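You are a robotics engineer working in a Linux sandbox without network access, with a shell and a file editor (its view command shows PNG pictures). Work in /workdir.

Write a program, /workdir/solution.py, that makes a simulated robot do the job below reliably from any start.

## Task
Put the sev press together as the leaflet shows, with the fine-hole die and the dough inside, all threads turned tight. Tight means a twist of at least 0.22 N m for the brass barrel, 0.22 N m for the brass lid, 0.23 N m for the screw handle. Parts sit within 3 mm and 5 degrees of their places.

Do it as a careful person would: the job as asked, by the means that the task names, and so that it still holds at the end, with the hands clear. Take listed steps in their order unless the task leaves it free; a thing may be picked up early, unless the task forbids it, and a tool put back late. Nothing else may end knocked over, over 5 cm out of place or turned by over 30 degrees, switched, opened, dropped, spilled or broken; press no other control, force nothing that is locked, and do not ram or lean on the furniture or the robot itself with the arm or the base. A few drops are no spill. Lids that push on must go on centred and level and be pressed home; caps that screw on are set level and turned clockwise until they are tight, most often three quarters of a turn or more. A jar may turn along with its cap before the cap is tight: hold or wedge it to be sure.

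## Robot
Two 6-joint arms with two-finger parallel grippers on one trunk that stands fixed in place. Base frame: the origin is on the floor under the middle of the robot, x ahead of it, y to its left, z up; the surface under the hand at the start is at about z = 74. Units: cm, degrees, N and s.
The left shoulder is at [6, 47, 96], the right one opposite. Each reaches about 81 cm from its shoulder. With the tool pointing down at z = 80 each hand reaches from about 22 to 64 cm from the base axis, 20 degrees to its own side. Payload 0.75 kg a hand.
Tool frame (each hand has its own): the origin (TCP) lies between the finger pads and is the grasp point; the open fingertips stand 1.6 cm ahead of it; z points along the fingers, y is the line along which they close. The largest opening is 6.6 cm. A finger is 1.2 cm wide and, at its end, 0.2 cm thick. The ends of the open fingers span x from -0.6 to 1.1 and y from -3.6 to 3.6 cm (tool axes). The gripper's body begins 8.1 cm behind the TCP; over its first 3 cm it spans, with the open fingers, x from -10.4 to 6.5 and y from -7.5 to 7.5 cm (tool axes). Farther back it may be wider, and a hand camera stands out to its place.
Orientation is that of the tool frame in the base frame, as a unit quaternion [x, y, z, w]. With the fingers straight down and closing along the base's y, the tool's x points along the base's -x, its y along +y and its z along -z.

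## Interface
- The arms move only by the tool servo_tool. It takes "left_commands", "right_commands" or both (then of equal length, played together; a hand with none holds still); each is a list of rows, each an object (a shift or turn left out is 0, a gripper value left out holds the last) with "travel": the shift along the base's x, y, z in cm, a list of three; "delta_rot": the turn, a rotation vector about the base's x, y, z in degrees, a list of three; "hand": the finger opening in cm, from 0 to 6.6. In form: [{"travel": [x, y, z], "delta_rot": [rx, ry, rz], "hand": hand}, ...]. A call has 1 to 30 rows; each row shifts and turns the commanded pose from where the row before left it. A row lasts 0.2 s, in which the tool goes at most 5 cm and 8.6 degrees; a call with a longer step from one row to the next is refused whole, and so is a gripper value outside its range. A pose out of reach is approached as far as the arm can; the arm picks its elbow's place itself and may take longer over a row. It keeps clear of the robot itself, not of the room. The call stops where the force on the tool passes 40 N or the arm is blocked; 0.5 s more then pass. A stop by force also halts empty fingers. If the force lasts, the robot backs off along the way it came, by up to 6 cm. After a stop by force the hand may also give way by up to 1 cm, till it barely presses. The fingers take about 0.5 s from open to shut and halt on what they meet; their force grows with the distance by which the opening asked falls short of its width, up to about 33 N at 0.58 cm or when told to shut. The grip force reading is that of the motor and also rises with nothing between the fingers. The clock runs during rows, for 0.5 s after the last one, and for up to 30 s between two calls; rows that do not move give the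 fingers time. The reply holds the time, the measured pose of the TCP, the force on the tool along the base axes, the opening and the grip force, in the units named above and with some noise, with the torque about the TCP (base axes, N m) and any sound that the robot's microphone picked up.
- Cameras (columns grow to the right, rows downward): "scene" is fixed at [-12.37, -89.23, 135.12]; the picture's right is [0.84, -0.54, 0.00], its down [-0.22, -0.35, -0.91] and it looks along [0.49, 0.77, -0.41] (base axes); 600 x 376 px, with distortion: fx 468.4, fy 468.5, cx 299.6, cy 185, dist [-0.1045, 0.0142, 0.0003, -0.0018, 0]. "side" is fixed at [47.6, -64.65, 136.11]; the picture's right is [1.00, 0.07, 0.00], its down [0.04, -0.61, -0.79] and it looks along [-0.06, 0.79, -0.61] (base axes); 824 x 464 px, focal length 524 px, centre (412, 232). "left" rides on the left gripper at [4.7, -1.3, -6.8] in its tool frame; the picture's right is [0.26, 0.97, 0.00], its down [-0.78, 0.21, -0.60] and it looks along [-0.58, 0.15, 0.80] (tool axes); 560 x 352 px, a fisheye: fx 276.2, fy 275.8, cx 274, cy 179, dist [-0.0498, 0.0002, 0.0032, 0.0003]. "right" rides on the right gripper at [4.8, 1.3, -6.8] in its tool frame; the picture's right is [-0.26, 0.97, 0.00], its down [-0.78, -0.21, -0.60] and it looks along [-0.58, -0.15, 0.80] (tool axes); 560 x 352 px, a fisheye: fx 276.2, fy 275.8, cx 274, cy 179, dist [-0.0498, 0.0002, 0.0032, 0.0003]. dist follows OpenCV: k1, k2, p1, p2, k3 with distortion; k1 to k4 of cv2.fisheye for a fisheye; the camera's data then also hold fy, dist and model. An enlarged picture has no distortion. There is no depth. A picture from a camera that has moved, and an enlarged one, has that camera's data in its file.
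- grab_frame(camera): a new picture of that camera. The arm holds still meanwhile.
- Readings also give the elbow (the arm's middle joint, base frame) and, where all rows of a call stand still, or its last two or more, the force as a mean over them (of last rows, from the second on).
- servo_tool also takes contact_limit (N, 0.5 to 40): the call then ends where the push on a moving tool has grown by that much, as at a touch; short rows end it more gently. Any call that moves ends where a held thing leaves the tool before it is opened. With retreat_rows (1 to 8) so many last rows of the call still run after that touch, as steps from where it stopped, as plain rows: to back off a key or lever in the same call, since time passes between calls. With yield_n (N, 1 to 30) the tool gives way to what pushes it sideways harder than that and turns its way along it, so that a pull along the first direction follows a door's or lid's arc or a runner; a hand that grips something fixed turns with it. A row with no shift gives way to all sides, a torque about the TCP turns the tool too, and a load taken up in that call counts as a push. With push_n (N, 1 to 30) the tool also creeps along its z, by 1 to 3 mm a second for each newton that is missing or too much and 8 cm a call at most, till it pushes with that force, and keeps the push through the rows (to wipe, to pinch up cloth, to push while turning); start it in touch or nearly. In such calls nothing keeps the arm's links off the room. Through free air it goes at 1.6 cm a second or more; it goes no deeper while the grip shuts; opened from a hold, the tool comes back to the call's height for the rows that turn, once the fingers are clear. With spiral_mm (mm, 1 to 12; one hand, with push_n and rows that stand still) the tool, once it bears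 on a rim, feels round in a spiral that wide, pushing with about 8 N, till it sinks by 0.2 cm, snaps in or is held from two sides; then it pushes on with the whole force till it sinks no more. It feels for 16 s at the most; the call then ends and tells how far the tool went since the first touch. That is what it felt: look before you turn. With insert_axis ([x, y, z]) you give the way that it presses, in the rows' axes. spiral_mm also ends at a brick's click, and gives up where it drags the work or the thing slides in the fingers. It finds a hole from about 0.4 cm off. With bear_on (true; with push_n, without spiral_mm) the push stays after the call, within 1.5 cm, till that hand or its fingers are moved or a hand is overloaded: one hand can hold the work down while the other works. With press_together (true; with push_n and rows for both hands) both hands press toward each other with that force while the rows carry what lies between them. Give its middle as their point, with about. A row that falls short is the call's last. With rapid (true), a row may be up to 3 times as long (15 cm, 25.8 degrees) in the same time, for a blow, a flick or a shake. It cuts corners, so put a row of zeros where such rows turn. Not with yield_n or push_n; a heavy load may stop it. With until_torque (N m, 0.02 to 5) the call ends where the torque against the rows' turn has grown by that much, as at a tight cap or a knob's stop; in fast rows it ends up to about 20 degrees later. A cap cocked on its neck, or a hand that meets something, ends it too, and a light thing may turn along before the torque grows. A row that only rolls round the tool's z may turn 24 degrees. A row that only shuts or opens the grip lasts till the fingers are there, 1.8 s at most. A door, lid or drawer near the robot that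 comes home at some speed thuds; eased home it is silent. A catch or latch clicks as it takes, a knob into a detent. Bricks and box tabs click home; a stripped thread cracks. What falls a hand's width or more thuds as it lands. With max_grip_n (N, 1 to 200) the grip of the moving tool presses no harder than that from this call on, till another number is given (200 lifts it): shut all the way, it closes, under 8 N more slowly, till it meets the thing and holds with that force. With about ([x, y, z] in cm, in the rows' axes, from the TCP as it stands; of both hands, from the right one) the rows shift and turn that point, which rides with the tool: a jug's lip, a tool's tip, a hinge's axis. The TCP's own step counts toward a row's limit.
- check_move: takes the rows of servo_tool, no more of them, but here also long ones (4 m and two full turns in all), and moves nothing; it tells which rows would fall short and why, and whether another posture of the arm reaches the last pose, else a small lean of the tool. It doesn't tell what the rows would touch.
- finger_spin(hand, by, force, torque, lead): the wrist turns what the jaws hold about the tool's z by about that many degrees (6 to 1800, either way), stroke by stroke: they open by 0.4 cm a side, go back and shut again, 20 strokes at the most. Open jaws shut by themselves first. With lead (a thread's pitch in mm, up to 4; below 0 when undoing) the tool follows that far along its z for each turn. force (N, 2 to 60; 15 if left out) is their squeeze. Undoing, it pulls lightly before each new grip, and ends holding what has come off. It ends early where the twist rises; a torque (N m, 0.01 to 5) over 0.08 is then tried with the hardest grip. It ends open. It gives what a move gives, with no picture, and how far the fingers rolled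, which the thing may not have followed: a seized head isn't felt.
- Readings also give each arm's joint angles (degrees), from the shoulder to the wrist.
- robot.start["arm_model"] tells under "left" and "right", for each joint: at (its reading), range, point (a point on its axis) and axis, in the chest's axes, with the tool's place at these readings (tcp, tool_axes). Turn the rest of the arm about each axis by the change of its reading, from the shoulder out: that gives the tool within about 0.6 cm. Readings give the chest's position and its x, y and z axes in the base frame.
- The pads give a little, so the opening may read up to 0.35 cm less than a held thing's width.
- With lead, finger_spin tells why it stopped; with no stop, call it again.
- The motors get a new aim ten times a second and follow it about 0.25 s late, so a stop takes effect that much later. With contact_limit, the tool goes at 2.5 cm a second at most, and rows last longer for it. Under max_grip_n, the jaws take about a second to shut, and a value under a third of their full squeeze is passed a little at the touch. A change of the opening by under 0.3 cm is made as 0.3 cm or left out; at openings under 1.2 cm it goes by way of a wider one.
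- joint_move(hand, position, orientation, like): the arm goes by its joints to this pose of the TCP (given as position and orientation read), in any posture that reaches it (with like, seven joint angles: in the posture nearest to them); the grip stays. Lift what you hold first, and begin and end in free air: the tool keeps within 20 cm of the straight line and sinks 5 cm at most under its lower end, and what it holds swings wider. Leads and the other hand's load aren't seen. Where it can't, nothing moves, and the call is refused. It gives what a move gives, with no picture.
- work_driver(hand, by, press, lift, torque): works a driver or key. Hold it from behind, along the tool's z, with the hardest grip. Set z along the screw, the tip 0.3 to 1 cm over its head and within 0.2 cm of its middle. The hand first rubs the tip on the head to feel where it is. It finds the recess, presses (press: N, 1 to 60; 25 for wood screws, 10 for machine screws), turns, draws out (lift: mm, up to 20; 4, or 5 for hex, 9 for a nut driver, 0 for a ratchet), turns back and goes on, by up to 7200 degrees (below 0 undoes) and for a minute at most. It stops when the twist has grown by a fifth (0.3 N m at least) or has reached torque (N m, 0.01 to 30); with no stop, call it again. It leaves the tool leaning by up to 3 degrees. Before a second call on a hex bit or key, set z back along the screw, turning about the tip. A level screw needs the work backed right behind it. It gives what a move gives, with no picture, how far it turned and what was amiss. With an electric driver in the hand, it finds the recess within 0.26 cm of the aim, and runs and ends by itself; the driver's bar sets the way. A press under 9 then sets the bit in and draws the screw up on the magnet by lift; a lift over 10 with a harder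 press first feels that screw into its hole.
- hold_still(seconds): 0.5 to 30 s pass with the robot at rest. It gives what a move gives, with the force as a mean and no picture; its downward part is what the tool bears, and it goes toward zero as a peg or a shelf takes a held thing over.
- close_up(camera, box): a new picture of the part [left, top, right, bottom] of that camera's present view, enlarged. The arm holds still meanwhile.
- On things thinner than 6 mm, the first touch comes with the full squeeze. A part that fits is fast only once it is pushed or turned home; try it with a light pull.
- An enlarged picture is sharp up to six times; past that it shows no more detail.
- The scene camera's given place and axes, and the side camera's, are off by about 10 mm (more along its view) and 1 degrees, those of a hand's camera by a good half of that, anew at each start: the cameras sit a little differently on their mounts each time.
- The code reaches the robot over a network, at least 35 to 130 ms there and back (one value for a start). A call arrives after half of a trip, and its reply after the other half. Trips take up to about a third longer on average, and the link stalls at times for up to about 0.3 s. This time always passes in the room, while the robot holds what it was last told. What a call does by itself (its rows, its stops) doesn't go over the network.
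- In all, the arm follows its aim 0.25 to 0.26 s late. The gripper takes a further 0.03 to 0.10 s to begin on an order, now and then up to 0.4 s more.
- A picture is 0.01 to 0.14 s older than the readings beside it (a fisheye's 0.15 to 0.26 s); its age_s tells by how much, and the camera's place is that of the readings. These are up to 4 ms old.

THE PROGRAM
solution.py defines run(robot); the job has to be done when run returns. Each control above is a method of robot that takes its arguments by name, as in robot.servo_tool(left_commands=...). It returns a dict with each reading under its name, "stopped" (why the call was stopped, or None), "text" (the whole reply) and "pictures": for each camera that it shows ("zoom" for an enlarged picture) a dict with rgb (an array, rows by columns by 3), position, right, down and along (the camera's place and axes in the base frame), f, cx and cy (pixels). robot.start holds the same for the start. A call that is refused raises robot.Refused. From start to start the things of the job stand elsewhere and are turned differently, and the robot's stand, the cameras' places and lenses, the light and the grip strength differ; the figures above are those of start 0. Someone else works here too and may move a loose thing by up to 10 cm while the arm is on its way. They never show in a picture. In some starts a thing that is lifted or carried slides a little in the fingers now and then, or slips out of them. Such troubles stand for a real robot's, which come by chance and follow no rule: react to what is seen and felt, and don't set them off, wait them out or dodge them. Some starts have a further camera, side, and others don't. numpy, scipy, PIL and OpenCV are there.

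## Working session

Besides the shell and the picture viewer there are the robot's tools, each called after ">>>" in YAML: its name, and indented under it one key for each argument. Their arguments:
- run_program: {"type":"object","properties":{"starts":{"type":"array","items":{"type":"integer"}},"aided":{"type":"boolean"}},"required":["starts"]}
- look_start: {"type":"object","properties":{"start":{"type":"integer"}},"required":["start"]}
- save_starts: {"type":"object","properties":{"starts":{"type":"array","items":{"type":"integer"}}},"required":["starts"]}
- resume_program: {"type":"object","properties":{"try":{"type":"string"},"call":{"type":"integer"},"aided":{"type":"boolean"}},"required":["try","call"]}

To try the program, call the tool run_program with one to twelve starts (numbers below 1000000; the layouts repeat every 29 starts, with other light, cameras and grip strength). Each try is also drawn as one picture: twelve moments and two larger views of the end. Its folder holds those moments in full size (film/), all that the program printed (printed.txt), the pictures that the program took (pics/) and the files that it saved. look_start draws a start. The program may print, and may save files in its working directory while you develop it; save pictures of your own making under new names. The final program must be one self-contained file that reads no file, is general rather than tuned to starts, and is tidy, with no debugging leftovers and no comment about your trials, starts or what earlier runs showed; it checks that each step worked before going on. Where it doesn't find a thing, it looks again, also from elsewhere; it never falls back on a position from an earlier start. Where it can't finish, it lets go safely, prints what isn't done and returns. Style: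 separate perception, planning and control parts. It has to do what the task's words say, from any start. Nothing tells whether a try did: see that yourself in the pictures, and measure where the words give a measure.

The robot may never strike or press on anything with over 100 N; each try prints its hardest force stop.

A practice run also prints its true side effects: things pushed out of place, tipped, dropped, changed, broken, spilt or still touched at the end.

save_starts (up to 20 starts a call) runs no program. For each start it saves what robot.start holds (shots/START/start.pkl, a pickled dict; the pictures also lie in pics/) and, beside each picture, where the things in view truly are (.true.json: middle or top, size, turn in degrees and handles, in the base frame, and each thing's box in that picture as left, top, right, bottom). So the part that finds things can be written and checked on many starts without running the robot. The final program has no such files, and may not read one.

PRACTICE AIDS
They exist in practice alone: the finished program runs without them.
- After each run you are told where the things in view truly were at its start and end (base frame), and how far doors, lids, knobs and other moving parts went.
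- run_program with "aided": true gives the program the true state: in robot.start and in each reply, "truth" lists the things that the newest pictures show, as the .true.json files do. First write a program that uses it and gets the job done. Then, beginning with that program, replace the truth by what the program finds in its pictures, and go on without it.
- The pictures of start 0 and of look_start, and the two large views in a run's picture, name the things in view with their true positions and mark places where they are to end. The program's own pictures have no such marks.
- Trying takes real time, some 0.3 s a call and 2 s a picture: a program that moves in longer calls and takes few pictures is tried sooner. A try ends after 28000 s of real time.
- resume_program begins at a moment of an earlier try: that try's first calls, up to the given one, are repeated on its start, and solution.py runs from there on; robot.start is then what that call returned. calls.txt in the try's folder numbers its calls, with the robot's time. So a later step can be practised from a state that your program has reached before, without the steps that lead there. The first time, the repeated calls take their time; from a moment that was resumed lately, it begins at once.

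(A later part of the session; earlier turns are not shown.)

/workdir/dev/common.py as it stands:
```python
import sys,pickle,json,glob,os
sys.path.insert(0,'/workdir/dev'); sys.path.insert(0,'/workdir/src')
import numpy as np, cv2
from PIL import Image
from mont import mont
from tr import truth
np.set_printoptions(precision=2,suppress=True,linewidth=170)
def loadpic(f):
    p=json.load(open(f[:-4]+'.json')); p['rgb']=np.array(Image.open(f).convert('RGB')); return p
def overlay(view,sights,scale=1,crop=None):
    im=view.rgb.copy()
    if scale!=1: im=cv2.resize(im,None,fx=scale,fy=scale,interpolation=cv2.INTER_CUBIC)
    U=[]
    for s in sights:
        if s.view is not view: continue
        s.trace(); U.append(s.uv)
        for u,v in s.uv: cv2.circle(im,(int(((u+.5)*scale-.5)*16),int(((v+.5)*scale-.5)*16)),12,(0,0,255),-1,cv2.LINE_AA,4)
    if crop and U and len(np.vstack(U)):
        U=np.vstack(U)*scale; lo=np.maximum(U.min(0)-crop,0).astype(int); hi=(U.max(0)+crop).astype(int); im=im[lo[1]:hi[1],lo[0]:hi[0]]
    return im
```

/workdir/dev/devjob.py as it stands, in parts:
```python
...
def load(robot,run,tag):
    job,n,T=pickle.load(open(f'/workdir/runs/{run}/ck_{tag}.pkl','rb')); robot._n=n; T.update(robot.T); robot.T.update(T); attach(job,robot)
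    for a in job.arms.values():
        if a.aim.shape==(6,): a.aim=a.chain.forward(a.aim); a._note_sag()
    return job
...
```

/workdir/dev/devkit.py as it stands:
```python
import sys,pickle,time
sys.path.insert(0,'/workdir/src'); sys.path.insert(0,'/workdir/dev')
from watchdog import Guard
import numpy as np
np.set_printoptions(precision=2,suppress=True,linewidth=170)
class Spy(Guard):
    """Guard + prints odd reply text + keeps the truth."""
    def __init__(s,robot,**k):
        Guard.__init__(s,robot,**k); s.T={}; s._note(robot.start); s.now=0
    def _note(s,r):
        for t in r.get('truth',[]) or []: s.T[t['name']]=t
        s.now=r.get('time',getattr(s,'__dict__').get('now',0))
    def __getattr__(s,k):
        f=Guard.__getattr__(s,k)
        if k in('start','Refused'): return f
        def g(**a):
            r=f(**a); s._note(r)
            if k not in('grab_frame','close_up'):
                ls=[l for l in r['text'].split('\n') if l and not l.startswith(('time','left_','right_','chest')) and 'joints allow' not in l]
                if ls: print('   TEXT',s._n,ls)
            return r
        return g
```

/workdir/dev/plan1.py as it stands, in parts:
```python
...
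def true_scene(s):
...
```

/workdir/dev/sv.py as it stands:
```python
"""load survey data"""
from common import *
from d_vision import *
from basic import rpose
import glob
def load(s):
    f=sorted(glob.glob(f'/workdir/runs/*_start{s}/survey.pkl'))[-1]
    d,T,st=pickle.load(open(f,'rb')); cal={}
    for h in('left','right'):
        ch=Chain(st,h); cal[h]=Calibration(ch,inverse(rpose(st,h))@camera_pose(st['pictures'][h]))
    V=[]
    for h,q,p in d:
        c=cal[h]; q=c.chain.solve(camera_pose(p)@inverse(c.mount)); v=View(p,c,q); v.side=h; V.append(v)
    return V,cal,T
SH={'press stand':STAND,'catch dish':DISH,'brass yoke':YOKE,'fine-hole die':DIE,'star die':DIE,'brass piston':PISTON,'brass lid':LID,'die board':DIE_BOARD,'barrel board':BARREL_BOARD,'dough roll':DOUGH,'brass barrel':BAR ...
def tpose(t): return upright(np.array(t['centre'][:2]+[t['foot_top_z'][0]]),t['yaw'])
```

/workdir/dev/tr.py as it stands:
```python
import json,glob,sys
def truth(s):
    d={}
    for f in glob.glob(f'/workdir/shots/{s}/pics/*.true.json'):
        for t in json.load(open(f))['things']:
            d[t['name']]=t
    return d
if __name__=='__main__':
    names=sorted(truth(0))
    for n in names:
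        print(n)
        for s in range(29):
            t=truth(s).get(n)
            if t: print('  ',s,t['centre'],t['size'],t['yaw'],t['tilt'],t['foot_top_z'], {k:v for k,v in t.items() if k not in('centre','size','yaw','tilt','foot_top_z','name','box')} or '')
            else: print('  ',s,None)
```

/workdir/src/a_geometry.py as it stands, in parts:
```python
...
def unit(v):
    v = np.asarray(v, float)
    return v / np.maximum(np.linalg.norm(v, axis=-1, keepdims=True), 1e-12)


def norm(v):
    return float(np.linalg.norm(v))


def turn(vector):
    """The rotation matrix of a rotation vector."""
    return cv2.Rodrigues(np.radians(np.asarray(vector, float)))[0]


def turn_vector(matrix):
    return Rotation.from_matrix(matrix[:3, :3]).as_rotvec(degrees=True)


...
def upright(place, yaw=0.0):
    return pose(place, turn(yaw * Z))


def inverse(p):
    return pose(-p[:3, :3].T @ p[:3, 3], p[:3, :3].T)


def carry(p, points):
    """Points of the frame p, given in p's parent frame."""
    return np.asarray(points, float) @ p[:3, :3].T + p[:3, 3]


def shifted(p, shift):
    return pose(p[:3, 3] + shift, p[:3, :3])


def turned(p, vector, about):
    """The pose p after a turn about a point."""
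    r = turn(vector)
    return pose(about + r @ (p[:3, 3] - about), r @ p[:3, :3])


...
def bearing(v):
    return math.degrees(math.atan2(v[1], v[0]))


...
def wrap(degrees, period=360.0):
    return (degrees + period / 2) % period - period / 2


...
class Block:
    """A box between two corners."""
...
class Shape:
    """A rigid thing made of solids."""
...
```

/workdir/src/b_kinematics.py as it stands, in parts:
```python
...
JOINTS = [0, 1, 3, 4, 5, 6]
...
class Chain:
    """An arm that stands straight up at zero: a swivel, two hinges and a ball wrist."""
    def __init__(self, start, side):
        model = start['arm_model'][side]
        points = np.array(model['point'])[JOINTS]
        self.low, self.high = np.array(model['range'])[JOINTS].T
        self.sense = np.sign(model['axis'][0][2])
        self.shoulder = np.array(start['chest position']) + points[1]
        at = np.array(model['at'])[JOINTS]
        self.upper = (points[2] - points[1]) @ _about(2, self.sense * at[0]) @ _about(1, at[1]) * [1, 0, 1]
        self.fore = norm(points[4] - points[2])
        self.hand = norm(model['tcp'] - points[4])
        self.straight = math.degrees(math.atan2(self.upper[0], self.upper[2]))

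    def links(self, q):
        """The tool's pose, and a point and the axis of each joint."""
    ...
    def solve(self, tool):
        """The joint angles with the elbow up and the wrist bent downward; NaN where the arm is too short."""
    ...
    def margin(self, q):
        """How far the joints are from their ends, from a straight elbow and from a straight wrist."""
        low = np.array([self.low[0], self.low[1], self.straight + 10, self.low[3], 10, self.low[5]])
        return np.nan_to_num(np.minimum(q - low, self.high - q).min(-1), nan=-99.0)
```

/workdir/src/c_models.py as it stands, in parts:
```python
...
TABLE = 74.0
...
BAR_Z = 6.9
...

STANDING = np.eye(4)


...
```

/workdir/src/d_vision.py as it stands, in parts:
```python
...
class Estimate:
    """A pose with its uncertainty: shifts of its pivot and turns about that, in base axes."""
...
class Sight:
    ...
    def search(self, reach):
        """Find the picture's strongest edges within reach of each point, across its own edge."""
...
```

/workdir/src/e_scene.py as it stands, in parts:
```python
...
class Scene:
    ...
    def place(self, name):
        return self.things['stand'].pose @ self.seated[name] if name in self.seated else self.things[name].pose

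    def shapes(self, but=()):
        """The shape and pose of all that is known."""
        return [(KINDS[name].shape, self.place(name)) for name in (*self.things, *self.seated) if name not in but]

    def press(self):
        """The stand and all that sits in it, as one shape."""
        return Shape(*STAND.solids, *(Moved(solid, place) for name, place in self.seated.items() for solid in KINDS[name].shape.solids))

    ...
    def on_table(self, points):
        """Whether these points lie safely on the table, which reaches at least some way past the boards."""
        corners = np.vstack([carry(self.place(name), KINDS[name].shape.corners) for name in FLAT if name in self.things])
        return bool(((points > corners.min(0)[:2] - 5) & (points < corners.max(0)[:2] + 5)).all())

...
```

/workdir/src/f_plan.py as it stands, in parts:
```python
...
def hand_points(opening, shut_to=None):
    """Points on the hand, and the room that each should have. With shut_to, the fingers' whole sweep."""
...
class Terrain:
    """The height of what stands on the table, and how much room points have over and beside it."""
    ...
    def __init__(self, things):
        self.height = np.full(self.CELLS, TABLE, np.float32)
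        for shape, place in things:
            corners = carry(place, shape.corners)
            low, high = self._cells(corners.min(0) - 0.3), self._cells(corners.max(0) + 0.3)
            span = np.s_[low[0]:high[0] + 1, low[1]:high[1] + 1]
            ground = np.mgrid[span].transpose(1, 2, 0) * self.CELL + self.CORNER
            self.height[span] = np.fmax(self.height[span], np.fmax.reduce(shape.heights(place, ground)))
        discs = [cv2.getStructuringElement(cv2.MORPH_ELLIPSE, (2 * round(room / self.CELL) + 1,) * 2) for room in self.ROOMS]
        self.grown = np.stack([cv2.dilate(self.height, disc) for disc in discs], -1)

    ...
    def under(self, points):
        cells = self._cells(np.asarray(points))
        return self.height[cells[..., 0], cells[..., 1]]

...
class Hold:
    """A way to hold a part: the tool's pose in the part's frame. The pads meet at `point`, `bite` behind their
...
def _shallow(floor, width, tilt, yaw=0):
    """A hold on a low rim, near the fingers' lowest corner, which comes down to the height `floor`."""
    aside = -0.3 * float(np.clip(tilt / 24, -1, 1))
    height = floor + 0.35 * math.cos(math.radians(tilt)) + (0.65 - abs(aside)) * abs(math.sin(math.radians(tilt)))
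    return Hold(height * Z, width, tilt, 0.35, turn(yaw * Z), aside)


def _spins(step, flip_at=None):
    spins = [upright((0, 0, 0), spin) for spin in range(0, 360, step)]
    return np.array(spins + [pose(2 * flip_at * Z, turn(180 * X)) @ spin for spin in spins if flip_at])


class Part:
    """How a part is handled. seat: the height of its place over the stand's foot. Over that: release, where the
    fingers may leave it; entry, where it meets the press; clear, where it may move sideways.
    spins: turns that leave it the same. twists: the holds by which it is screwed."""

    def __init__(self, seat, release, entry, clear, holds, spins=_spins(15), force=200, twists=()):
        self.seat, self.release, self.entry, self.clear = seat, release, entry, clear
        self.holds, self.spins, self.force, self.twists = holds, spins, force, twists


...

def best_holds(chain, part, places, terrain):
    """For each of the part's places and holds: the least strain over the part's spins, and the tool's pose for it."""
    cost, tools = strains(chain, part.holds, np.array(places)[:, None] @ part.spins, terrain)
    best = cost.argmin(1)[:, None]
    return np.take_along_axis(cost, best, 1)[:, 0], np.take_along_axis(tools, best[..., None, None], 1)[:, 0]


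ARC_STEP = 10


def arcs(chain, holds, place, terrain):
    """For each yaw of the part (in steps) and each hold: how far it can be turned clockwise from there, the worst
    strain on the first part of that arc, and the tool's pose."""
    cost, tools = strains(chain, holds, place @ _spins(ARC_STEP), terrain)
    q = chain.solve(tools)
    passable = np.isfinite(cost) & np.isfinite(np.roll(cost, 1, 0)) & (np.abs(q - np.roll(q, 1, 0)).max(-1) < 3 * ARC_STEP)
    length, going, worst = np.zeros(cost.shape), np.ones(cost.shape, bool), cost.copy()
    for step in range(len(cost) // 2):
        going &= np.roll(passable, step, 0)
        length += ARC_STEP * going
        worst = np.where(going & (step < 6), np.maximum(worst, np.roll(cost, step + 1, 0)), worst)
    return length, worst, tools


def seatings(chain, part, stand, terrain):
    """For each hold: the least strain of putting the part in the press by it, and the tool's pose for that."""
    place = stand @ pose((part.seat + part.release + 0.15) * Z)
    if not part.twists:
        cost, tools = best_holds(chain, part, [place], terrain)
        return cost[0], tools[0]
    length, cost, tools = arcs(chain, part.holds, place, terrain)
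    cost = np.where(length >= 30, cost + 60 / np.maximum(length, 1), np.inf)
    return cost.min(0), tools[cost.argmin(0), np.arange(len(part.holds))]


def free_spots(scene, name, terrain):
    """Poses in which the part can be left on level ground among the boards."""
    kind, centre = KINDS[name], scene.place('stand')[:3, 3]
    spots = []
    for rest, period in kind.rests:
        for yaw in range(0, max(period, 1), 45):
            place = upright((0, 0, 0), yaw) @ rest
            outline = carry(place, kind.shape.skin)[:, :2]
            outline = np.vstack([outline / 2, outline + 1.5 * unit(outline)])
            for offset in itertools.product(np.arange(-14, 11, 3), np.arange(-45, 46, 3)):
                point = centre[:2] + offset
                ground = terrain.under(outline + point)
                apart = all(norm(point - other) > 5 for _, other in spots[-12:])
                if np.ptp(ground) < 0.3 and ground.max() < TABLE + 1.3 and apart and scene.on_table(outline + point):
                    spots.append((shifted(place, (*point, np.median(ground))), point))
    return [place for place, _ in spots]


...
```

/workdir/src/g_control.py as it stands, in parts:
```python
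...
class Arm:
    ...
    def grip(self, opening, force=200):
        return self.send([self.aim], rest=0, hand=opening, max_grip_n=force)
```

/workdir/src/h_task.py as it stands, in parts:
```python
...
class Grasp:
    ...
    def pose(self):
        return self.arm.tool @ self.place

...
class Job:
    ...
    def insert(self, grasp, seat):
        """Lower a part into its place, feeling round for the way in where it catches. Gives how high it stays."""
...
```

>>> resume_program:
  try: "029_start24"
  call: 678
  aided: true

```text
start 24: the program ran to its end; ended at 1082 s after 125 calls; force stops 0; side effects: none; picture: runs/030_start24/film.png
truly, at the start (base frame, cm): press stand middle [36.4, -5.0, 77.2], turned -71.0 degrees; catch dish middle [38.8, 22.6, 76.3], turned -90.0 degrees; brass yoke middle [50.3, 19.1, 76.2], turned -90.0 degrees; fine-hole die middle [23.2, 27.0, 75.4], turned -13.0 degrees; dough roll middle [45.7, -43.9, 76.8], turned 26.0 degrees; brass piston middle [36.6, -27.4, 76.7], turned -89.0 degrees; brass barrel middle [45.1, -32.9, 78.0], turned -139.0 degrees; brass lid middle [36.1, -36.9, 77.0], turned -89.0 degrees; screw handle middle [25.9, -27.9, 76.2], turned 120.0 degrees; barrel board middle [37.2, -32.4, 76.1], turned -89.0 degrees; star die middle [27.5, 15.0, 75.7], turned -90.0 degrees; napkin middle [35.6, -67.9, 75.5], its own corners [[38.2, -65.4, 74.0], [42.6, -71.4, 75.9], [37.0, -81.0, 74.1], [24.5, -58.9, 74.1]], 38% lying open; die board middle [39.3, 19.1, 74.5], turned -90.0 degrees
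truly, at the end (base frame, cm): press stand middle [36.4, -5.0, 77.2], turned -71.0 degrees; catch dish middle [36.4, -4.9, 76.5], turned 105.0 degrees; brass yoke middle [36.4, -5.0, 79.6], turned -72.0 degrees; brass barrel middle [36.4, -5.0, 83.9], turned -142.0 degrees; brass lid middle [36.4, -5.0, 89.2], turned 67.0 degrees; screw handle middle [36.4, -5.0, 93.6], turned -136.0 degrees; die board middle [39.3, 19.1, 74.5], turned -90.0 degrees; star die middle [27.5, 15.0, 75.7], turned -90.0 degrees; leaflet middle [68.8, -10.4, 87.3], turned -90.0 degrees; barrel board middle [37.2, -32.4, 76.1], turned -89.0 degrees
 0.17  0.08] F [2.3 0.9 7.9] | true [ 0.   0.  20.4] 0 -121.0 [90.4, 98.3] lid 67.0 pis [86.1, 89.5]
down -0.6 1.03 M [-0.2   0.12 -0.07] F [-0.6 -1.1 11.5] | true [ 0.1  0.  20.4] 0 -121.0 [90.4, 98.3] lid 67.0 pis [86.1, 89.5]
released M [ 0.03 -0.07 -0.06] F [-8.3 -5.5  0.2] | true [ 0.1  0.  20.4] 0 -121.0 [90.5, 98.3] lid 67.0 pis [86.1, 89.5]
CK in call 688 t 887.1
stroke 0 open 2.3 q6 -5 went 179 False M [0.   0.06 0.11] F [-0.7  1.4  0.2] | true [-0.5 -0.2 20.3] 2 59.0 [90.2, 98.4] lid 67.0 pis [86.1, 89.5]
stroke 1 open 2.3 q6 -4 went 179 False M [-0.01  0.02  0.11] F [-3.3 -4.  -0.1] | true [-0.6 -0.2 20.2] 3 -122.0 [90.1, 98.3] lid 67.0 pis [86.1, 89.5]
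stroke 2 open 2.3 q6 -2 went 179 False M [ 0.03 -0.13  0.1 ] F [-6.2 -6.4 -0.7] | true [-0.5 -0.2 20.1] 2 57.0 [90.0, 98.2] lid 67.0 pis [86.1, 89.5]
stroke 3 open 2.3 q6 -2 went 179 False M [0.   0.06 0.07] F [-1.3  0.   0. ] | true [-0.6 -0.2 20. ] 2 -125.0 [89.9, 98.1] lid 67.0 pis [86.1, 89.5]
stroke 4 open 2.3 q6 -0 went 177 False M [-0.01 -0.38  0.07] F [-5.9 -5.9 -1.3] | true [-0.4 -0.2 19.9] 2 56.0 [89.8, 97.9] lid 67.0 pis [86.1, 89.5]
stroke 5 open 2.3 q6 -2 went 179 False M [0.12 0.06 0.12] F [-4.7 -7.8 -0.4] | true [-0.2 -0.1 19.8] 1 -122.0 [89.8, 97.8] lid 67.0 pis [86.1, 89.5]
stroke 6 open 2.3 q6 -4 went 179 False M [ 0.13 -0.05  0.12] F [-4.3 -6.5  0.7] | true [-0.5 -0.2 19.7] 2 58.0 [89.6, 97.8] lid 67.0 pis [86.1, 89.5]
stroke 7 open 2.3 q6 -3 went 179 False M [-0.08 -0.13  0.2 ] F [-2.9 -4.7  0.2] | true [-0.4 -0.2 19.6] 2 -118.0 [89.5, 97.6] lid 67.0 pis [86.1, 89.5]
   TEXT 792 ['stopped in row 8 (right hand): the torque grew by the amount asked; the commanded pose is now the measured one']
stroke 8 open 2.3 q6 -8 went 47 True M [0.06 0.03 0.08] F [0.  0.3 0.4] | true [-0.1 -0.1 19.6] 1 -132.0 [89.6, 97.5] lid 67.0 pis [86.1, 89.5]
   TEXT 795 ['stopped in row 3 (right hand): the torque grew by the amount asked; the commanded pose is now the measured one']
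   again 8 True M [ 0.04 -0.05  0.18] F [ 1.  -0.8 -0.5] | true [-0.1 -0.1 19.6] 1 -137.0 [89.6, 97.5] lid 67.0 pis [86.1, 89.5]
   TEXT 798 ['stopped in row 3 (right hand): the torque grew by the amount asked; the commanded pose is now the measured one']
   again 0 True M [ 0.01 -0.03  0.18] F [ 0.4 -0.6  0.1] | true [-0.1 -0.1 19.6] 1 -137.0 [89.6, 97.5] lid 67.0 pis [86.1, 89.5]
end M [ 0.04  0.02 -0.04] F [-5.5 -8.7 -4. ] | true [ 0.   0.  19.6] 0 -136.0 [89.7, 97.5] lid 67.0 pis [86.1, 89.5]
CK tight call 803 t 1081.5
```

```bash
cd /workdir
grep -h "TEXT" runs/*/printed.txt | sed 's/TEXT [0-9]*//; s/[0-9.]\+/N/g' | sort | uniq -c | sort -rn | cut -c1-330 | head -14
cd dev; python3 - <<'E'
from tr import *
import collections,numpy as np
c=collections.Counter(n for s in range(29) for n in truth(s)); print(c)
for n in ('catch dish','brass yoke','fine-hole die','star die','brass piston','brass lid','dough roll'):
    P=np.array([truth(s)[n]['centre'] for s in range(29) if n in truth(s)]); print(n,P.min(0),P.max(0),[(s,truth(s)[n]['tilt']) for s in range(29) if n in truth(s) and truth(s)[n]['tilt']>1])
E
cat plan1.py | head -16
```

```text
      5     ['stopped in row N (right hand): the torque grew by the amount asked; the commanded pose is now the measured one']
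      3     ["left hand out of reach, approached as far as the arm can: row N (row N: the arm would meet the robot's body; short by N cm and N degrees)"]
      2    ['stopped in row N (right hand): the held thing left the tool; the commanded pose is now the measured one']
      2     ['heard: thud, thud']
      1     ['stopped in row N (right hand): the held thing left the tool; the commanded pose is now the measured one']
      1     ['right hand out of reach, approached as far as the arm can: row N (row N: joint N at its end (N is at the shoulder); short by N cm and N degrees)']
      1     ['heard: thud']
Counter({'press stand': 29, 'catch dish': 29, 'brass yoke': 29, 'fine-hole die': 29, 'dough roll': 29, 'brass piston': 29, 'brass barrel': 29, 'brass lid': 29, 'screw handle': 29, 'star die': 29, 'die board': 29, 'barrel board': 29, 'leaflet': 16, 'napkin': 8})
catch dish [36.  21.4 76.3] [53.3 42.8 76.3] []
brass yoke [40.2 15.2 75.9] [68.6 47.9 76.2] [(3, 6), (7, 9), (15, 8), (26, 5), (27, 12)]
fine-hole die [21.9  4.7 74.7] [60.8 47.6 75.7] [(0, 17), (6, 13), (11, 13), (12, 17), (13, 16), (16, 15), (18, 20), (19, 20), (20, 15), (24, 17), (25, 21)]
star die [24.9 13.4 75.7] [42.  34.7 75.7] []
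brass piston [ 36.6 -27.7  76.7] [52.  -7.  76.7] []
brass lid [ 36.1 -37.2  77. ] [ 51.3 -16.5  77. ] []
dough roll [ 22.1 -46.1  76.1] [60.9 18.1 77.8] [(14, 90), (15, 69)]
"""offline: direct plans on all layouts from truth"""
from sv import *
from f_plan import *
import time
N={'stand':'press stand','die board':'die board','barrel board':'barrel board','dish':'catch dish','yoke':'brass yoke','die':'fine-hole die','barrel':'brass barrel','dough':'dough roll','piston':'brass piston','lid':'brass lid','handle':'screw handle','star die':'star die'}
def true_scene(s):
    T=truth(s); sc=Scene()
    for n,m in N.items():
        t=T[m]; c=np.array(t['centre'])
        if t['tilt']<45: p=upright(c-t['size'][2]/2*Z+(.3*Z if t['tilt'] else 0),t['yaw'])
        else: p=pose(c,turn(t['yaw']*Z)@turn(t['tilt']*X))@pose(-t['size'][2]/2*Z)
        sc.things[n]=Estimate(p)
    S=sc.place('stand')[:3,3]
    L=tpose(T['leaflet']) if 'leaflet' in T else upright(S+[28,0,0],-90)
    sc.things['leaflet']=Estimate(L@pose((0,-9.6,0))@KINDS['leaflet'].rests[0][0]); return sc
if __name__=='__main__':
```

```bash
cd /workdir; grep -h -B3 -A2 "robot's body" runs/*/printed.txt | cut -c1-260; grep -l "robot's body" runs/*/printed.txt; cat runs/016_start24/solution.py | head -30; cat dev/watchdog.py
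```

```text
MOVE die left 24
131 check score=0.66 die at [-13.07  32.14   0.79] tilt 26.9 | err [ 0.13  0.14 -0.61] truetilt 17
133 check score=0.53 die at [-13.04  32.17   0.8 ] tilt 31.5 | err [ 0.16  0.17 -0.6 ] truetilt 17
   TEXT 134 ["left hand out of reach, approached as far as the arm can: row 4 (row 4: the arm would meet the robot's body; short by 0.5 cm and 2.0 degrees)"]
   TEXT 135 ["left hand out of reach, approached as far as the arm can: row 1 (row 1: the arm would meet the robot's body; short by 0.7 cm and 3.0 degrees)"]
   TEXT 136 ["left hand out of reach, approached as far as the arm can: row 1 (row 1: the arm would meet the robot's body; short by 0.6 cm and 3.0 degrees)"]
136 at grip miss=[ 0.07  0.08 -0.6 ]
137 gripped opening=4.86 width=4.96
runs/016_start24/printed.txt
import sys; sys.path.insert(0,'/workdir/dev')
from devjob import *
def run(robot):
    robot=Spy(robot,total=1500); job=Job(robot); attach(job,robot)
    job.survey(); print({k:round(v,2) for k,v in job.scene.scores.items()}); save(job,robot,'survey')
    for name in ('dish','yoke','die'):
        m=plan_move({s:a.chain for s,a in job.arms.items()},job.scene,name); print('MOVE',name,m.side,m.hold.tilt)
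        g=job.take(name,m); seat=job.line_up(g); job.insert(g,seat); job.release(g); job.scene.seated[name]=seat
        true_rel(job,robot,g.arm,name); save(job,robot,name)
"""Kills the program if it goes too long without a robot call, or runs too long in all."""
import threading,time,os,sys,faulthandler
class Guard:
    def __init__(s,robot,idle=120,total=1500,calls=2500):
        s._r=robot;s._t=s._t0=time.time();s._n=0;s._max=calls;s._in=False
        def watch():
            while True:
                time.sleep(2)
                if (not s._in and time.time()-s._t>idle) or time.time()-s._t0>total:
                    print('WATCHDOG',flush=True); faulthandler.dump_traceback(file=sys.stdout); os._exit(3)
        threading.Thread(target=watch,daemon=True).start()
    def __getattr__(s,k):
        v=getattr(s._r,k)
        if k in('start','Refused'): return v
        def f(**a):
            s._n+=1
            if s._n>s._max: print('WATCHDOG calls',flush=True); os._exit(3)
            s._in=True
            try: return v(**a)
            finally: s._t=time.time(); s._in=False
        return f
```

View /workdir/start0/pics/000_side.png

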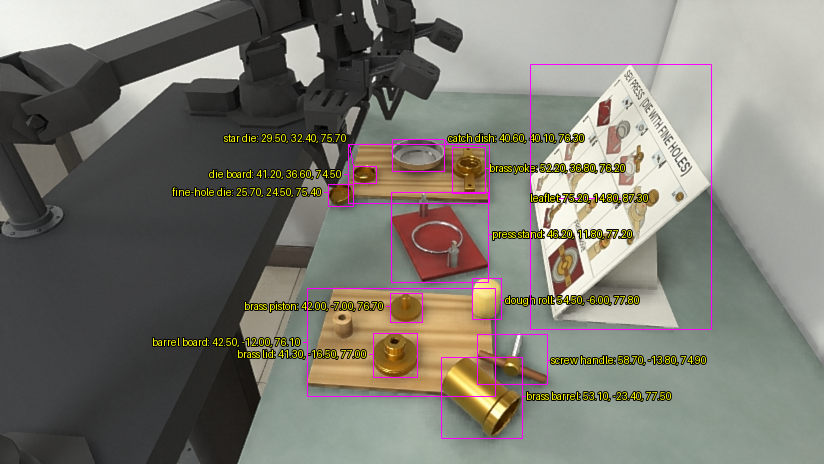

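```bash
cd /workdir; cat > solution.py <<'E'
import sys; sys.path.insert(0,'/workdir/dev')
from devjob import *
import re
def run(robot):
    arm=Arm(robot,'left'); t0=arm.tool; out=[]; first=True
    for y,z in((27,76),(5,76),(40,76)):
      for tilt in(0,15,30,45):
        for roll in(0,90,180,270):
            R=turn(-tilt*Y)@turn(roll*Z)@DOWN
            if (R@Z)[0]<-1e-6: R=turn(tilt*Y)@turn(roll*Z)@DOWN
            g=pose((40,y,z),R)
            if arm.chain.margin(arm.chain.solve(g))<0: continue
            rows=[{'travel':(g[:3,3]-t0[:3,3]+15*Z).tolist(),'delta_rot':turn_vector(g@inverse(t0)).tolist()},{'travel':[0,0,-15]}]+[{'travel':[-1,0,0]}]*26
            r=robot.check_move(left_commands=rows)['text']
            if first: print(r[:600]); first=False
            m=re.search(r"row (\d+): the arm would meet the robot's body",r)
            if not m: print(y,tilt,roll,'none',r[:150]); continue
            x=40-(int(m.group(1))-2); P=carry(pose((x,y,z),R),hand_points(6.6)[0]); q=arm.chain.solve(pose((x,y,z),R))
            print(y,tilt,roll,'x',x,'minx below 82/84/86/88/90:',[round(P[P[:,2]<h,0].min(),1) for h in(82,84,86,88,90)],'wrist',arm.chain.links(q)[1][3].round(0))
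E
```

```text
(no output)
```

>>> run_program:
  starts: [0]
  aided: true

```text
start 0: the program ran to its end; ended at 4 s after 46 calls; force stops 0; side effects: none; picture: runs/031_start0/film.png
truly, at the start (base frame, cm): press stand middle [46.2, 11.8, 77.2], turned -67.0 degrees; catch dish middle [40.6, 40.1, 76.3], turned -89.0 degrees; brass yoke middle [52.2, 36.8, 76.2], turned -89.0 degrees; fine-hole die middle [25.7, 24.5, 75.4], turned 64.0 degrees; dough roll middle [54.5, -6.0, 77.8], turned -77.0 degrees; brass piston middle [42.0, -7.0, 76.7], turned -90.0 degrees; brass barrel middle [53.1, -23.4, 77.5], turned 10.0 degrees; brass lid middle [41.3, -16.5, 77.0], turned -90.0 degrees; screw handle middle [58.7, -13.8, 74.9], turned -16.0 degrees; star die middle [29.5, 32.4, 75.7], turned -89.0 degrees; die board middle [41.2, 36.6, 74.5], turned -89.0 degrees; barrel board middle [42.5, -12.0, 76.1], turned -90.0 degrees; leaflet middle [75.2, 14.8, 87.3], turned -91.0 degrees
truly, at the end (base frame, cm): press stand middle [46.2, 11.8, 77.2], turned -67.0 degrees; catch dish middle [40.6, 40.1, 76.3], turned -89.0 degrees; brass yoke middle [52.2, 36.8, 76.2], turned -89.0 degrees; fine-hole die middle [25.7, 24.5, 75.4], turned 64.0 degrees; dough roll middle [54.5, -6.0, 77.8], turned -77.0 degrees; brass piston middle [42.0, -7.0, 76.7], turned -90.0 degrees; brass barrel middle [53.1, -23.4, 77.5], turned 10.0 degrees; brass lid middle [41.3, -16.5, 77.0], turned -90.0 degrees; screw handle middle [58.7, -13.8, 74.9], turned -16.0 degrees; star die middle [29.5, 32.4, 75.7], turned -89.0 degrees; die board middle [41.2, 36.6, 74.5], turned -89.0 degrees; barrel board middle [42.5, -12.0, 76.1], turned -90.0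 degrees; leaflet middle [75.2, 14.8, 87.3], turned -91.0 degrees
 [19.  5. 90.]
5 45 270 x 29 minx below 82/84/86/88/90: [np.float64(15.2), np.float64(15.2), np.float64(15.2), np.float64(14.5), np.float64(12.6)] wrist [15.  5. 90.]
40 0 0 x 20 minx below 82/84/86/88/90: [np.float64(17.2), np.float64(13.5), np.float64(13.5), np.float64(13.5), np.float64(13.5)] wrist [20. 40. 96.]
40 0 90 x 23 minx below 82/84/86/88/90: [np.float64(17.1), np.float64(16.9), np.float64(15.5), np.float64(15.5), np.float64(15.5)] wrist [23. 40. 96.]
40 0 180 x 26 minx below 82/84/86/88/90: [np.float64(23.3), np.float64(23.1), np.float64(14.5), np.float64(14.5), np.float64(14.5)] wrist [26. 40. 96.]
40 0 270 x 23 minx below 82/84/86/88/90: [np.float64(17.1), np.float64(16.9), np.float64(15.5), np.float64(15.5), np.float64(15.5)] wrist [23. 40. 96.]
40 15 0 x 25 minx below 82/84/86/88/90: [np.float64(16.8), np.float64(16.4), np.float64(16.4), np.float64(16.4), np.float64(16.4)] wrist [20. 40. 95.]
40 15 90 none left hand would fall short: row 15, 16, 17, 18, 19, 20, 21, 22, 23, 24, 25, 26, 27, 28 (row 15: joint 6 at its end (1 is at the shoulder); short by 1.
40 15 180 x 29 minx below 82/84/86/88/90: [np.float64(15.7), np.float64(15.2), np.float64(14.7), np.float64(14.2), np.float64(13.8)] wrist [24. 40. 95.]
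40 15 270 x 26 minx below 82/84/86/88/90: [np.float64(16.7), np.float64(16.3), np.float64(15.6), np.float64(15.6), np.float64(15.6)] wrist [21. 40. 95.]
40 30 0 none left hand would fall short: row 14, 15, 16, 17, 18, 19, 20, 21, 22, 23, 24, 25, 26, 27, 28 (row 14: joint 6 at its end (1 is at the shoulder); short b
40 30 90 none left hand would fall short: row 2, 3, 4, 5, 6, 7, 8, 9, 10, 11, 12, 13, 14, 15, 16, 17, 18, 19, 20, 21, 22, 23, 24, 25, 26, 27, 28 (row 2: joint 6 at 
40 30 180 x 33 minx below 82/84/86/88/90: [np.float64(16.9), np.float64(16.0), np.float64(15.0), np.float64(15.0), np.float64(15.0)] wrist [23. 40. 93.]
40 30 270 x 28 minx below 82/84/86/88/90: [np.float64(16.2), np.float64(15.5), np.float64(15.5), np.float64(15.5), np.float64(15.5)] wrist [18. 40. 93.]
40 45 90 none left hand would fall short: row 1, 2, 3, 4, 5, 6, 7, 8, 9, 10, 11, 12, 13, 14, 15, 16, 17, 18, 19, 20, 21, 22, 23, 24, 25, 26, 27, 28 (row 1: joint 6 
40 45 180 x 33 minx below 82/84/86/88/90: [np.float64(13.6), np.float64(13.6), np.float64(13.6), np.float64(13.6), np.float64(13.6)] wrist [19. 40. 90.]
40 45 270 x 29 minx below 82/84/86/88/90: [np.float64(15.2), np.float64(15.2), np.float64(15.2), np.float64(14.5), np.float64(12.6)] wrist [15. 40. 90.]
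```

```bash
cd /workdir; python3 - <<'E'
p='/workdir/src/c_models.py'; s=open(p).read()
s=s.replace("\nSTANDING = np.eye(4)","PLATFORM = Shape(Block((0, -70, TABLE), (16.5, 70, 86), 'grey'))   # the robot's own, with the room that it keeps\n\nSTANDING = np.eye(4)")
open(p,'w').write(s)

p='/workdir/src/f_plan.py'; s=open(p).read()
s=s.replace("for shape, place in things:\n            corners","for shape, place in [(PLATFORM, STANDING), *things]:\n            corners")
old=s[s.index("class Part:"):s.index("def free_spots")]
new='''class Thread:
    """A part's thread: its turns and pitch, the torque to tighten it with, and the holds by which it is turned."""

    def __init__(self, turns, pitch, torque, height, width, bite):
        self.turns, self.pitch, self.torque = turns, pitch, torque
        self.holds = [Hold(height * Z, width, tilt, bite) for tilt in (-15, 0, 12, 24, 36, 48, 60, 75)]


class Part:
    """How a part is handled. seat: the height over the stand's foot at which it comes to rest. Over that: release,
    where the fingers may leave it; entry, where it meets the press; clear, where it may move sideways.
    spins: turns that leave it the same. firm: whether it can be rubbed along a rim without swinging in the grip."""

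    def __init__(self, seat, release, entry, clear, holds, spins=_spins(15), force=200, thread=None, firm=True):
        self.seat, self.release, self.entry, self.clear = seat, release, entry, clear
        self.holds, self.spins, self.force, self.thread, self.firm = holds, spins, force, thread, firm


LEANS = (-30, -15, 0, 12, 24, 36, 48)
STEEP = (-90, -75, -60, -45, 60, 75, 90, 105)
PARTS = {
    'dish': Part(1.2, 0.0, 0.4, 5.4, [Hold((0, 5.62, 2.0), 0.2, tilt, 0.55, turn(-14 * X) @ turn(flip * Z))
                                      for tilt in (-24, -12, 0, 12, 24) for flip in (0, 180)]),
    'yoke': Part(4.42, 0.0, 1.95, 1.95, [_shallow(1.35, 5.44, tilt, yaw) for tilt in LEANS for yaw in range(0, 180, 15)],
                 _spins(180)),
    'die': Part(6.3, 0.2, 0.55, 0.55, [_shallow(0.5, 4.96, tilt) for tilt in LEANS]),
    'barrel': Part(6.1, 0.0, 0.75, 1.6, [Hold(5.4 * Z, 5.48, tilt, 0.9) for tilt in LEANS + STEEP],
                   thread=Thread(3, 0.15, 0.32, 7.0, 5.48, 0.9)),
    'dough': Part(6.5, 5.2, 7.75, 7.75, [Hold(height * Z, 4.2, tilt, 0.7, dislike=dislike) for tilt in LEANS + STEEP
                                         for height, dislike in ((4.3, 0), (3.5, 0.6))], _spins(15, 2.8), force=4),
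    'piston': Part(12.1, 0.9, 2.15, 2.15, [Hold(2.6 * Z, 1.38, tilt, 0.6) for tilt in (*LEANS, 60)]),
    'lid': Part(13.68, 0.0, 0.6, 1.8, [Hold(3.0 * Z, 2.94, tilt, 0.8) for tilt in (*LEANS, 60)],
                thread=Thread(3, 0.15, 0.25, 2.9, 2.94, 0.8)),
    'handle': Part(16.45, 0.0, 0.75, 0.75, [Hold(3.7 * Z, 0.9, tilt, 0.5, turn(yaw * Z)) for yaw in (70, 90, 110)
                                            for tilt in (54, 66, 78, 90, 102, -66, -78, -90)],
                   thread=Thread(4, 0.2, 0.35, BAR_Z, 2.4, 0.7), firm=False),
}


def strain(chain, tools, hold, terrain, back=5.0, lift=4.0):
    """How awkward each of these tool poses is to come to, to work at and to leave; inf where it can't be done."""
    shape, tools = tools.shape[:-2], tools.reshape(-1, 4, 4)
    result = np.full(len(tools), np.inf)
    poses = np.stack([tools, tools, tools])
    poses[1, :, :3, 3] -= back * tools[:, :3, 2]
    poses[2, :, 2, 3] += lift
    q = chain.solve(poses)
    margin = chain.margin(q).min(0)
    able = np.flatnonzero((margin > 0) & (tools[:, 2, 2] < 0.1) & (np.abs(q - q[0]).max((0, 2)) < 45))
    points, needs = hand_points(hold.opening, hold.width)
    for batch in np.array_split(able, len(able) // 400 + 1):
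        spare = terrain.spare(chain, q[:2, batch], points, needs).min(0)
        cost = np.exp(-margin[batch] / 8) * 2 + np.exp(-np.maximum(spare, 0) / 0.25) + np.abs(q[0, batch, 3]) / 120
        result[batch] = np.where(spare >= 0, cost, np.inf)
    return result.reshape(shape)


def spins_at(name, place):
    """The poses that are as good as this one for a part. A handle may point any way only while it stands."""
    lying = name == 'handle' and place[2, 2] < 0.9
    return place @ PARTS[name].spins[[0, 12] * 12 if lying else slice(None)]


def best_holds(chain, name, places, terrain):
    """For each of the part's places and holds: the least strain over the part's spins, and the tool's pose for it."""
    holds = PARTS[name].holds
    tools = np.array(places)[:, :, None] @ np.array([hold.tool for hold in holds])
    cost = strain(chain, tools, holds[0], terrain)
    best = cost.argmin(1)[:, None]
    return np.take_along_axis(cost, best, 1)[:, 0], np.take_along_axis(tools, best[..., None, None], 1)[:, 0]


def seats(name, stand):
    """The poses in which the fingers may leave a part in the press."""
    part = PARTS[name]
    return stand @ pose((part.seat + part.release + 0.15) * Z) @ part.spins


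'''
s=s.replace(old,new)
open(p,'w').write(s)
E
sed -n '/^def free_spots/,$p' src/f_plan.py | head -5
```

```text
def free_spots(scene, name, terrain):
    """Poses in which the part can be left on level ground among the boards."""
    kind, centre = KINDS[name], scene.place('stand')[:3, 3]
    spots = []
    for rest, period in kind.rests:
```

```bash
cd /workdir; python3 - <<'E'
p='/workdir/src/b_kinematics.py'; s=open(p).read()
s=s.replace("self.low, self.high = np.array(model['range'])[JOINTS].T","self.low, self.high = (np.array(model['range'])[JOINTS] + [5, -5]).T")
open(p,'w').write(s)

p='/workdir/src/f_plan.py'; s=open(p).read()
s=s.replace("(54, 66, 78, 90, 102, -66, -78, -90)],\n","(54, 66, 78, 90, 102, -66, -78, -90)], _spins(180),\n")
s=s[:s.index("def spins_at")]+'''def best_holds(chain, part, places, terrain):
    """Each row of places holds poses of a part that are as good as each other. For each row and each hold:
    the least strain, and the tool's pose for it."""
    tools = places[:, :, None] @ np.array([hold.tool for hold in part.holds])
    cost = strain(chain, tools, part.holds[0], terrain)
    best = cost.argmin(1)[:, None]
    return np.take_along_axis(cost, best, 1)[:, 0], np.take_along_axis(tools, best[..., None, None], 1)[:, 0]


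def seats(part):
    """The poses, in the stand's frame, in which a part may come to rest in the press."""
    return pose(part.seat * Z) @ (_spins(15) if part.thread else part.spins)


def free_spots(scene, name, terrain):
    """Poses in which the part can be left on level ground among the boards."""
    kind, centre = KINDS[name], scene.place('stand')[:3, 3]
    spots = []
    for rest, period in kind.rests:
        for yaw in range(0, max(period, 1), 45):
            place = upright((0, 0, 0), yaw) @ rest
            outline = carry(place, kind.shape.skin)[:, :2]
            outline = np.vstack([outline / 2, outline + 1.5 * unit(outline)])
            for offset in itertools.product(np.arange(-14, 11, 3), np.arange(-45, 46, 3)):
                point = centre[:2] + offset
                ground = terrain.under(outline + point)
                apart = all(norm(point - other) > 5 for _, other in spots[-12:])
                if np.ptp(ground) < 0.3 and ground.max() < TABLE + 1.3 and apart and scene.on_table(outline + point):
                    spots.append((shifted(place, (*point, np.median(ground))), point))
    return np.array([place for place, _ in spots]).reshape(-1, 4, 4)


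class Move:
    """One trip of a part in one hand: to the press, or to a spot from which it can be taken in a better way."""

    def __init__(self, side, hold, tool, spot=None):
        self.side, self.hold, self.tool, self.spot = side, hold, tool, spot


HOP = 3.0   # the strain that putting a part down and taking it again is worth


def plan_move(chains, scene, name, shunned=()):
    """The next move on a part's easiest way to the press, or None. Holds that are shunned cost more."""
    part, sides, stand = PARTS[name], list(chains), scene.place('stand')
    terrain = Terrain(scene.shapes([name]))

    def reach(places):
        return zip(*(best_holds(chains[side], part, places, terrain) for side in sides))

    picks, tools = reach((scene.place(name) @ part.spins)[None])
    picks = np.array(picks)[:, 0] + [[1.5 * shunned.count((side, hold)) for hold in part.holds] for side in sides]
    finals = np.array(next(reach((shifted(stand, (part.release + 0.15) * Z) @ seats(part))[None])))[:, 0]
    finals += [hold.dislike for hold in part.holds]
    total, spots = (picks + finals)[:, None], []
    if total.min() > finals.min() + HOP + 2:
        spots = free_spots(scene, name, terrain)
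    if len(spots):
        via = np.array(next(reach(spots[:, None] @ part.spins)))
        onward = (via + finals[:, None]).min((0, 2))
        onward = np.minimum(onward, (via + (via + onward[:, None]).min(1, keepdims=True)).min((0, 2)) + HOP)
        way = sum(np.linalg.norm((spots - end)[:, :2, 3], axis=1) for end in (scene.place(name), stand))
        total = np.concatenate([total, picks[:, None] + via + (onward + way / 60)[:, None] + HOP], 1)
    if np.isinf(total.min()):
        return None
    side, spot, hold = np.unravel_index(total.argmin(), total.shape)
    move = Move(sides[side], part.holds[hold], tools[side][0, hold], spots[spot - 1] if spot else None)
    move.cost = total.min()  # DEV
    return move


ARC_STEP = 10
BACK_OFF = 3.5   # how far the hand draws back between two strokes


def plan_stroke(chains, scene, name, last_side):
    """The move that grips a screwed part so that it can be turned farthest clockwise, and that arc; or None."""
    holds, terrain = PARTS[name].thread.holds, Terrain(scene.shapes([name]))
    tools = (scene.place(name) @ _spins(ARC_STEP))[:, None] @ np.array([hold.tool for hold in holds])
    off_bar = np.abs(wrap(np.arange(0, 360, ARC_STEP), 180))[:, None] * (name == 'handle')
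    allowed = off_bar <= np.interp([abs(hold.tilt) for hold in holds], (15, 60), (20, 0))
    best, top = None, -np.inf
    for side, chain in chains.items():
        cost, q = strain(chain, tools, holds[0], terrain, BACK_OFF, 0.5), chain.solve(tools)
        passable = np.isfinite(cost + np.roll(cost, 1, 0)) & (np.abs(q - np.roll(q, 1, 0)).max(-1) < 3 * ARC_STEP)
        going = np.cumprod([np.roll(passable, step, 0) for step in range(30)], axis=0)
        gains = going * [np.roll(1 - 0.3 * np.minimum(cost, 3), step, 0) for step in range(30)]
        worth = gains.sum(0) / 4 - [hold.dislike for hold in holds] - off_bar / 40 - 1.5 * (side != last_side)
        worth[~allowed | (going.sum(0) < 2)] = -np.inf
        yaw, hold = np.unravel_index(worth.argmax(), worth.shape)
        if worth[yaw, hold] > top:
            top, best = worth[yaw, hold], (Move(side, holds[hold], tools[yaw, hold]), ARC_STEP * going[:, yaw, hold].sum())
    return best
'''
open(p,'w').write(s)
E
cd dev; cat > plan2.py <<'E'
from plan1 import *
st=pickle.load(open('/workdir/shots/0/start.pkl','rb')); ch={h:Chain(st,h) for h in('left','right')}
for s in map(int,sys.argv[1:]):
    sc=true_scene(s); out=[]; t0=time.time()
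    for n,part in PARTS.items():
        o=n[:3]; side='right'
        for k in range(4):
            m=plan_move(ch,sc,n)
            if m is None: o+=' NONE'; break
            o+=f" {m.side[0]}{m.hold.tilt}"; side=m.side
            if m.spot is None: o+=f" {m.cost:.0f}"; break
            o+='>'+('U' if m.spot[2,2]>.9 else 'L'); sc.things[n]=Estimate(m.spot)
        del sc.things[n]; sc.seated[n]=pose(part.seat*Z)
        if part.thread:
            L=[]; tot=0
            while tot<part.thread.turns*360 and len(L)<40:
                r=plan_stroke(ch,sc,n,side)
                if r is None: L.append('NONE'); break
                m,arc=r; side=m.side; tot+=arc; L.append(f'{side[0]}{m.hold.tilt}:{arc}'); sc.seated[n]=sc.seated[n]@upright((0,0,0),-arc)
                if n!='handle': break
            o+=' ('+' '.join(L[-2:])+(f' x{len(L)}' if n=='handle' else '')+')'
        out.append(o)
    print(s,*out,round(time.time()-t0),sep='|',flush=True)
E
(timeout 550 python3 plan2.py $(seq 0 14) > /tmp/p1.txt 2>&1 &); timeout 550 python3 plan2.py $(seq 15 28) > /tmp/p2.txt 2>&1; sleep 20; cat /tmp/p1.txt /tmp/p2.txt
```

```text
0|dis l0 0|yok l0 0|die l0 1|bar r48 2 (l0:300)|dou r48 3|pis l24 2|lid r48 3 (l0:300)|han r66 5 (l0:180 l0:180 x8)|1
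1|dis l24 2|yok l36 2|die l36 3|bar r60 3 (r-15:120)|dou r24 1|pis r12 1|lid r24 1 (r-15:100)|han r54 3 (l48:30 NONE x5)|1
2|dis l0 0|yok l12 1|die l12 2|bar r36 2 (r0:300)|dou r12 1|pis r12 1|lid r12 1 (r-15:170)|han r78 4 (r24:20 l-15:70 x24)|2
3|dis l0 0|yok l12 1|die l12 1|bar l60 3 (l0:300)|dou r48 2|pis r36 3|lid r48 3 (l-15:160)|han r54 3 (r48:30 NONE x2)|1
4|dis l0 0|yok l12 1|die l12 2|bar r48 3 (l-15:140)|dou r36 2|pis r36 2|lid r36 2 (l-15:120)|han r54 3 (r48:40 NONE x2)|1
5|dis l0 1|yok l24 1|die l24 2|bar r48 3 (r0:300)|dou r36 3|pis r12 1|lid r12 1 (r0:300)|han r54 3 (r12:20 r-15:140 x24)|2
6|dis l0 0|yok l0 0|die l0 1|bar r48 2 (l0:300)|dou l0 0|pis r36 2|lid r36 2 (l0:300)|han l54 5 (l0:180 l0:180 x8)|1
7|dis l0 0|yok l0 0|die l0 1|bar r48 3 (l0:300)|dou r24 1|pis r24 2|lid r24 1 (l0:300)|han r54 3 (l0:180 l0:180 x8)|1
8|dis l0 0|yok l0 0|die l0 1|bar r48 5 (l0:300)|dou l0 0|pis l24 2|lid r48 3 (l0:300)|han NONE (l0:180 l0:180 x8)|2
9|dis l0 0|yok l12 1|die r12 2|bar r75 5 (r0:300)|dou r12 0|pis r0 1|lid r12 1 (r0:300)|han NONE (r12:20 r-15:140 x24)|3
10|dis l0 0|yok l0 0|die l0 1|bar r105>L l48 3 (l0:300)|dou r48 3|pis l36 2|lid r48 3 (l0:300)|han r66 3 (l0:180 l0:180 x8)|2
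11|dis l0 0|yok l0 0|die l0 1|bar NONE (l0:300)|dou l0 1|pis r24 1|lid r24 1 (l0:300)|han r54 3 (l0:180 l0:180 x8)|2
12|dis l0 0|yok l12 1|die l12 1|bar r105>L r60 3 (r-15:130)|dou r12 1|pis r12 1|lid r12 1 (r-15:110)|han NONE (r24:30 r36:20 x40)|5
13|dis l0 1|yok l24 1|die l24 2|bar r48 3 (r-15:100)|dou r24 1|pis r24 1|lid r24 1 (r-15:70)|han r54 3 (r24:30 NONE x2)|1
14|dis l12 1|yok l36 2|die r24 3|bar r48 2 (r0:300)|dou r48 3|pis r0 1|lid r0 0 (r0:300)|han r90 4 (r12:20 r-15:160 x16)|2
15|dis l0 0|yok l12 1|die l12 2|bar l48 2 (l0:300)|dou r75 7|pis l36 2|lid r-15>U l0 1 (l0:300)|han NONE (l12:20 l-15:160 x16)|8
16|dis l0 0|yok l0 0|die l24 1|bar r36 2 (l0:300)|dou l0 0|pis r24 1|lid r24 1 (l0:300)|han NONE (l0:180 l0:180 x8)|2
17|dis l0 0|yok l0 0|die l0 1|bar r60 3 (l0:300)|dou r24 1|pis r-15 1|lid r12 1 (l0:300)|han l90 6 (l0:180 l0:180 x8)|1
18|dis l0 0|yok l0 0|die l24 2|bar r48 2 (l0:300)|dou r24 1|pis r24 2|lid r24 1 (l0:300)|han r90 4 (l0:180 l0:180 x8)|1
19|dis l12 1|yok l36 2|die l36 3|bar r48 4 (r36:30)|dou r36 2|pis r36 3|lid r36 2 (r36:20)|han r66 3 (r60:40 NONE x2)|1
20|dis l0 0|yok l0 0|die l12 1|bar r48 3 (l0:300)|dou r48 3|pis l24 1|lid r48 3 (l0:300)|han NONE (l0:180 l0:180 x8)|2
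21|dis l0 1|yok l36 2|die l36 3|bar r48 3 (r36:60)|dou r24 1|pis r24 1|lid r24 1 (r24:30)|han r54 3 (r24:20 NONE x2)|1
22|dis l0 0|yok l0 0|die l24 2|bar r-90>L r36 2 (l0:300)|dou l0 2|pis l36 2|lid r36 2 (l0:300)|han l78 3 (l0:180 l0:180 x8)|2
23|dis l0 0|yok l12 1|die l12 2|bar r60 3 (r-15:140)|dou r24 2|pis r12 1|lid r12 1 (r-15:120)|han r54 3 (l-15:80 l24:20 x40)|3
24|dis l0 0|yok l12 1|die l24 2|bar r60 3 (r0:300)|dou r0 0|pis r0 0|lid r0 0 (r0:300)|han r-66 6 (r0:180 r0:180 x8)|2
25|dis l0 0|yok l12 1|die l12 1|bar NONE (l0:300)|dou l12 1|pis r12 1|lid r12 1 (r-15:120)|han NONE (r24:50 l-15:110 x23)|3
26|dis l12 1|yok l36 3|die l36 3|bar r48 2 (r36:20)|dou r36 2|pis r36 3|lid r36 3 (r36:20)|han r54 3 (r60:30 NONE x2)|1
27|dis l0 0|yok l24 1|die r12 2|bar r48 3 (r-15:160)|dou r12 1|pis r12 1|lid r12 1 (r-15:140)|han r66 3 (l24:20 l36:50 x40)|3
28|dis l0 0|yok l12 1|die l12 2|bar r60 3 (r0:300)|dou r0 1|pis r0 1|lid r12 0 (r0:300)|han r66 4 (r12:20 r-15:150 x20)|2
```

```bash
cd /workdir/dev; cat > arc1.py <<'E'
from plan1 import *
from f_plan import _spins
st=pickle.load(open('/workdir/shots/0/start.pkl','rb')); ch={h:Chain(st,h) for h in('left','right')}
sc=true_scene(19)
for n in list(PARTS)[:4]: del sc.things[n]; sc.seated[n]=pose(PARTS[n].seat*Z)
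T=Terrain(sc.shapes(['barrel'])); c=ch['right']
for tilt in(48,-48):
  h=Hold(7*Z,5.48,tilt,.9); tools=sc.place('barrel')@_spins(20)@h.tool; q=c.solve(tools); cost=strain(c,tools,h,T,3.5,.5)
  for t,a,b in zip(tools,q,cost):
    if np.isfinite(a).all(): print(tilt,round(bearing(t[:3,2])),a.round(0),round(c.margin(a)+0,1),round(b,2),t[2,0].round(2))
E
python3 arc1.py
```

```text
48 93 [ 31.  65.  30.  46.  66. 106.] 0.0 2.37 0.74
48 -7 [  54.   65.   30.  -46.   66. -106.] 0.1 2.35 0.74
48 13 [  51.   51.   58.  -46.   40. -114.] 14.1 0.72 0.74
48 33 [  46.   46.   68.  -27.   21. -146.] 11.4 0.77 0.74
48 53 [ 40.  46.  68.  27.  21. 146.] 11.4 0.77 0.74
48 73 [ 35.  51.  58.  46.  40. 114.] 14.1 0.72 0.74
-48 -7 [ 54.  66.  28. -45.  67.  72.] -0.7 inf -0.74
-48 13 [ 51.  51.  56. -45.  40.  64.] 13.8 0.73 -0.74
-48 33 [ 46.  46.  66. -26.  22.  33.] 12.3 0.7 -0.74
-48 53 [ 40.  46.  66.  26.  22. -33.] 12.4 0.7 -0.74
-48 73 [ 35.  51.  56.  45.  40. -64.] 13.8 0.73 -0.74
-48 93 [ 32.  66.  28.  45.  67. -72.] -0.8 inf -0.74
```

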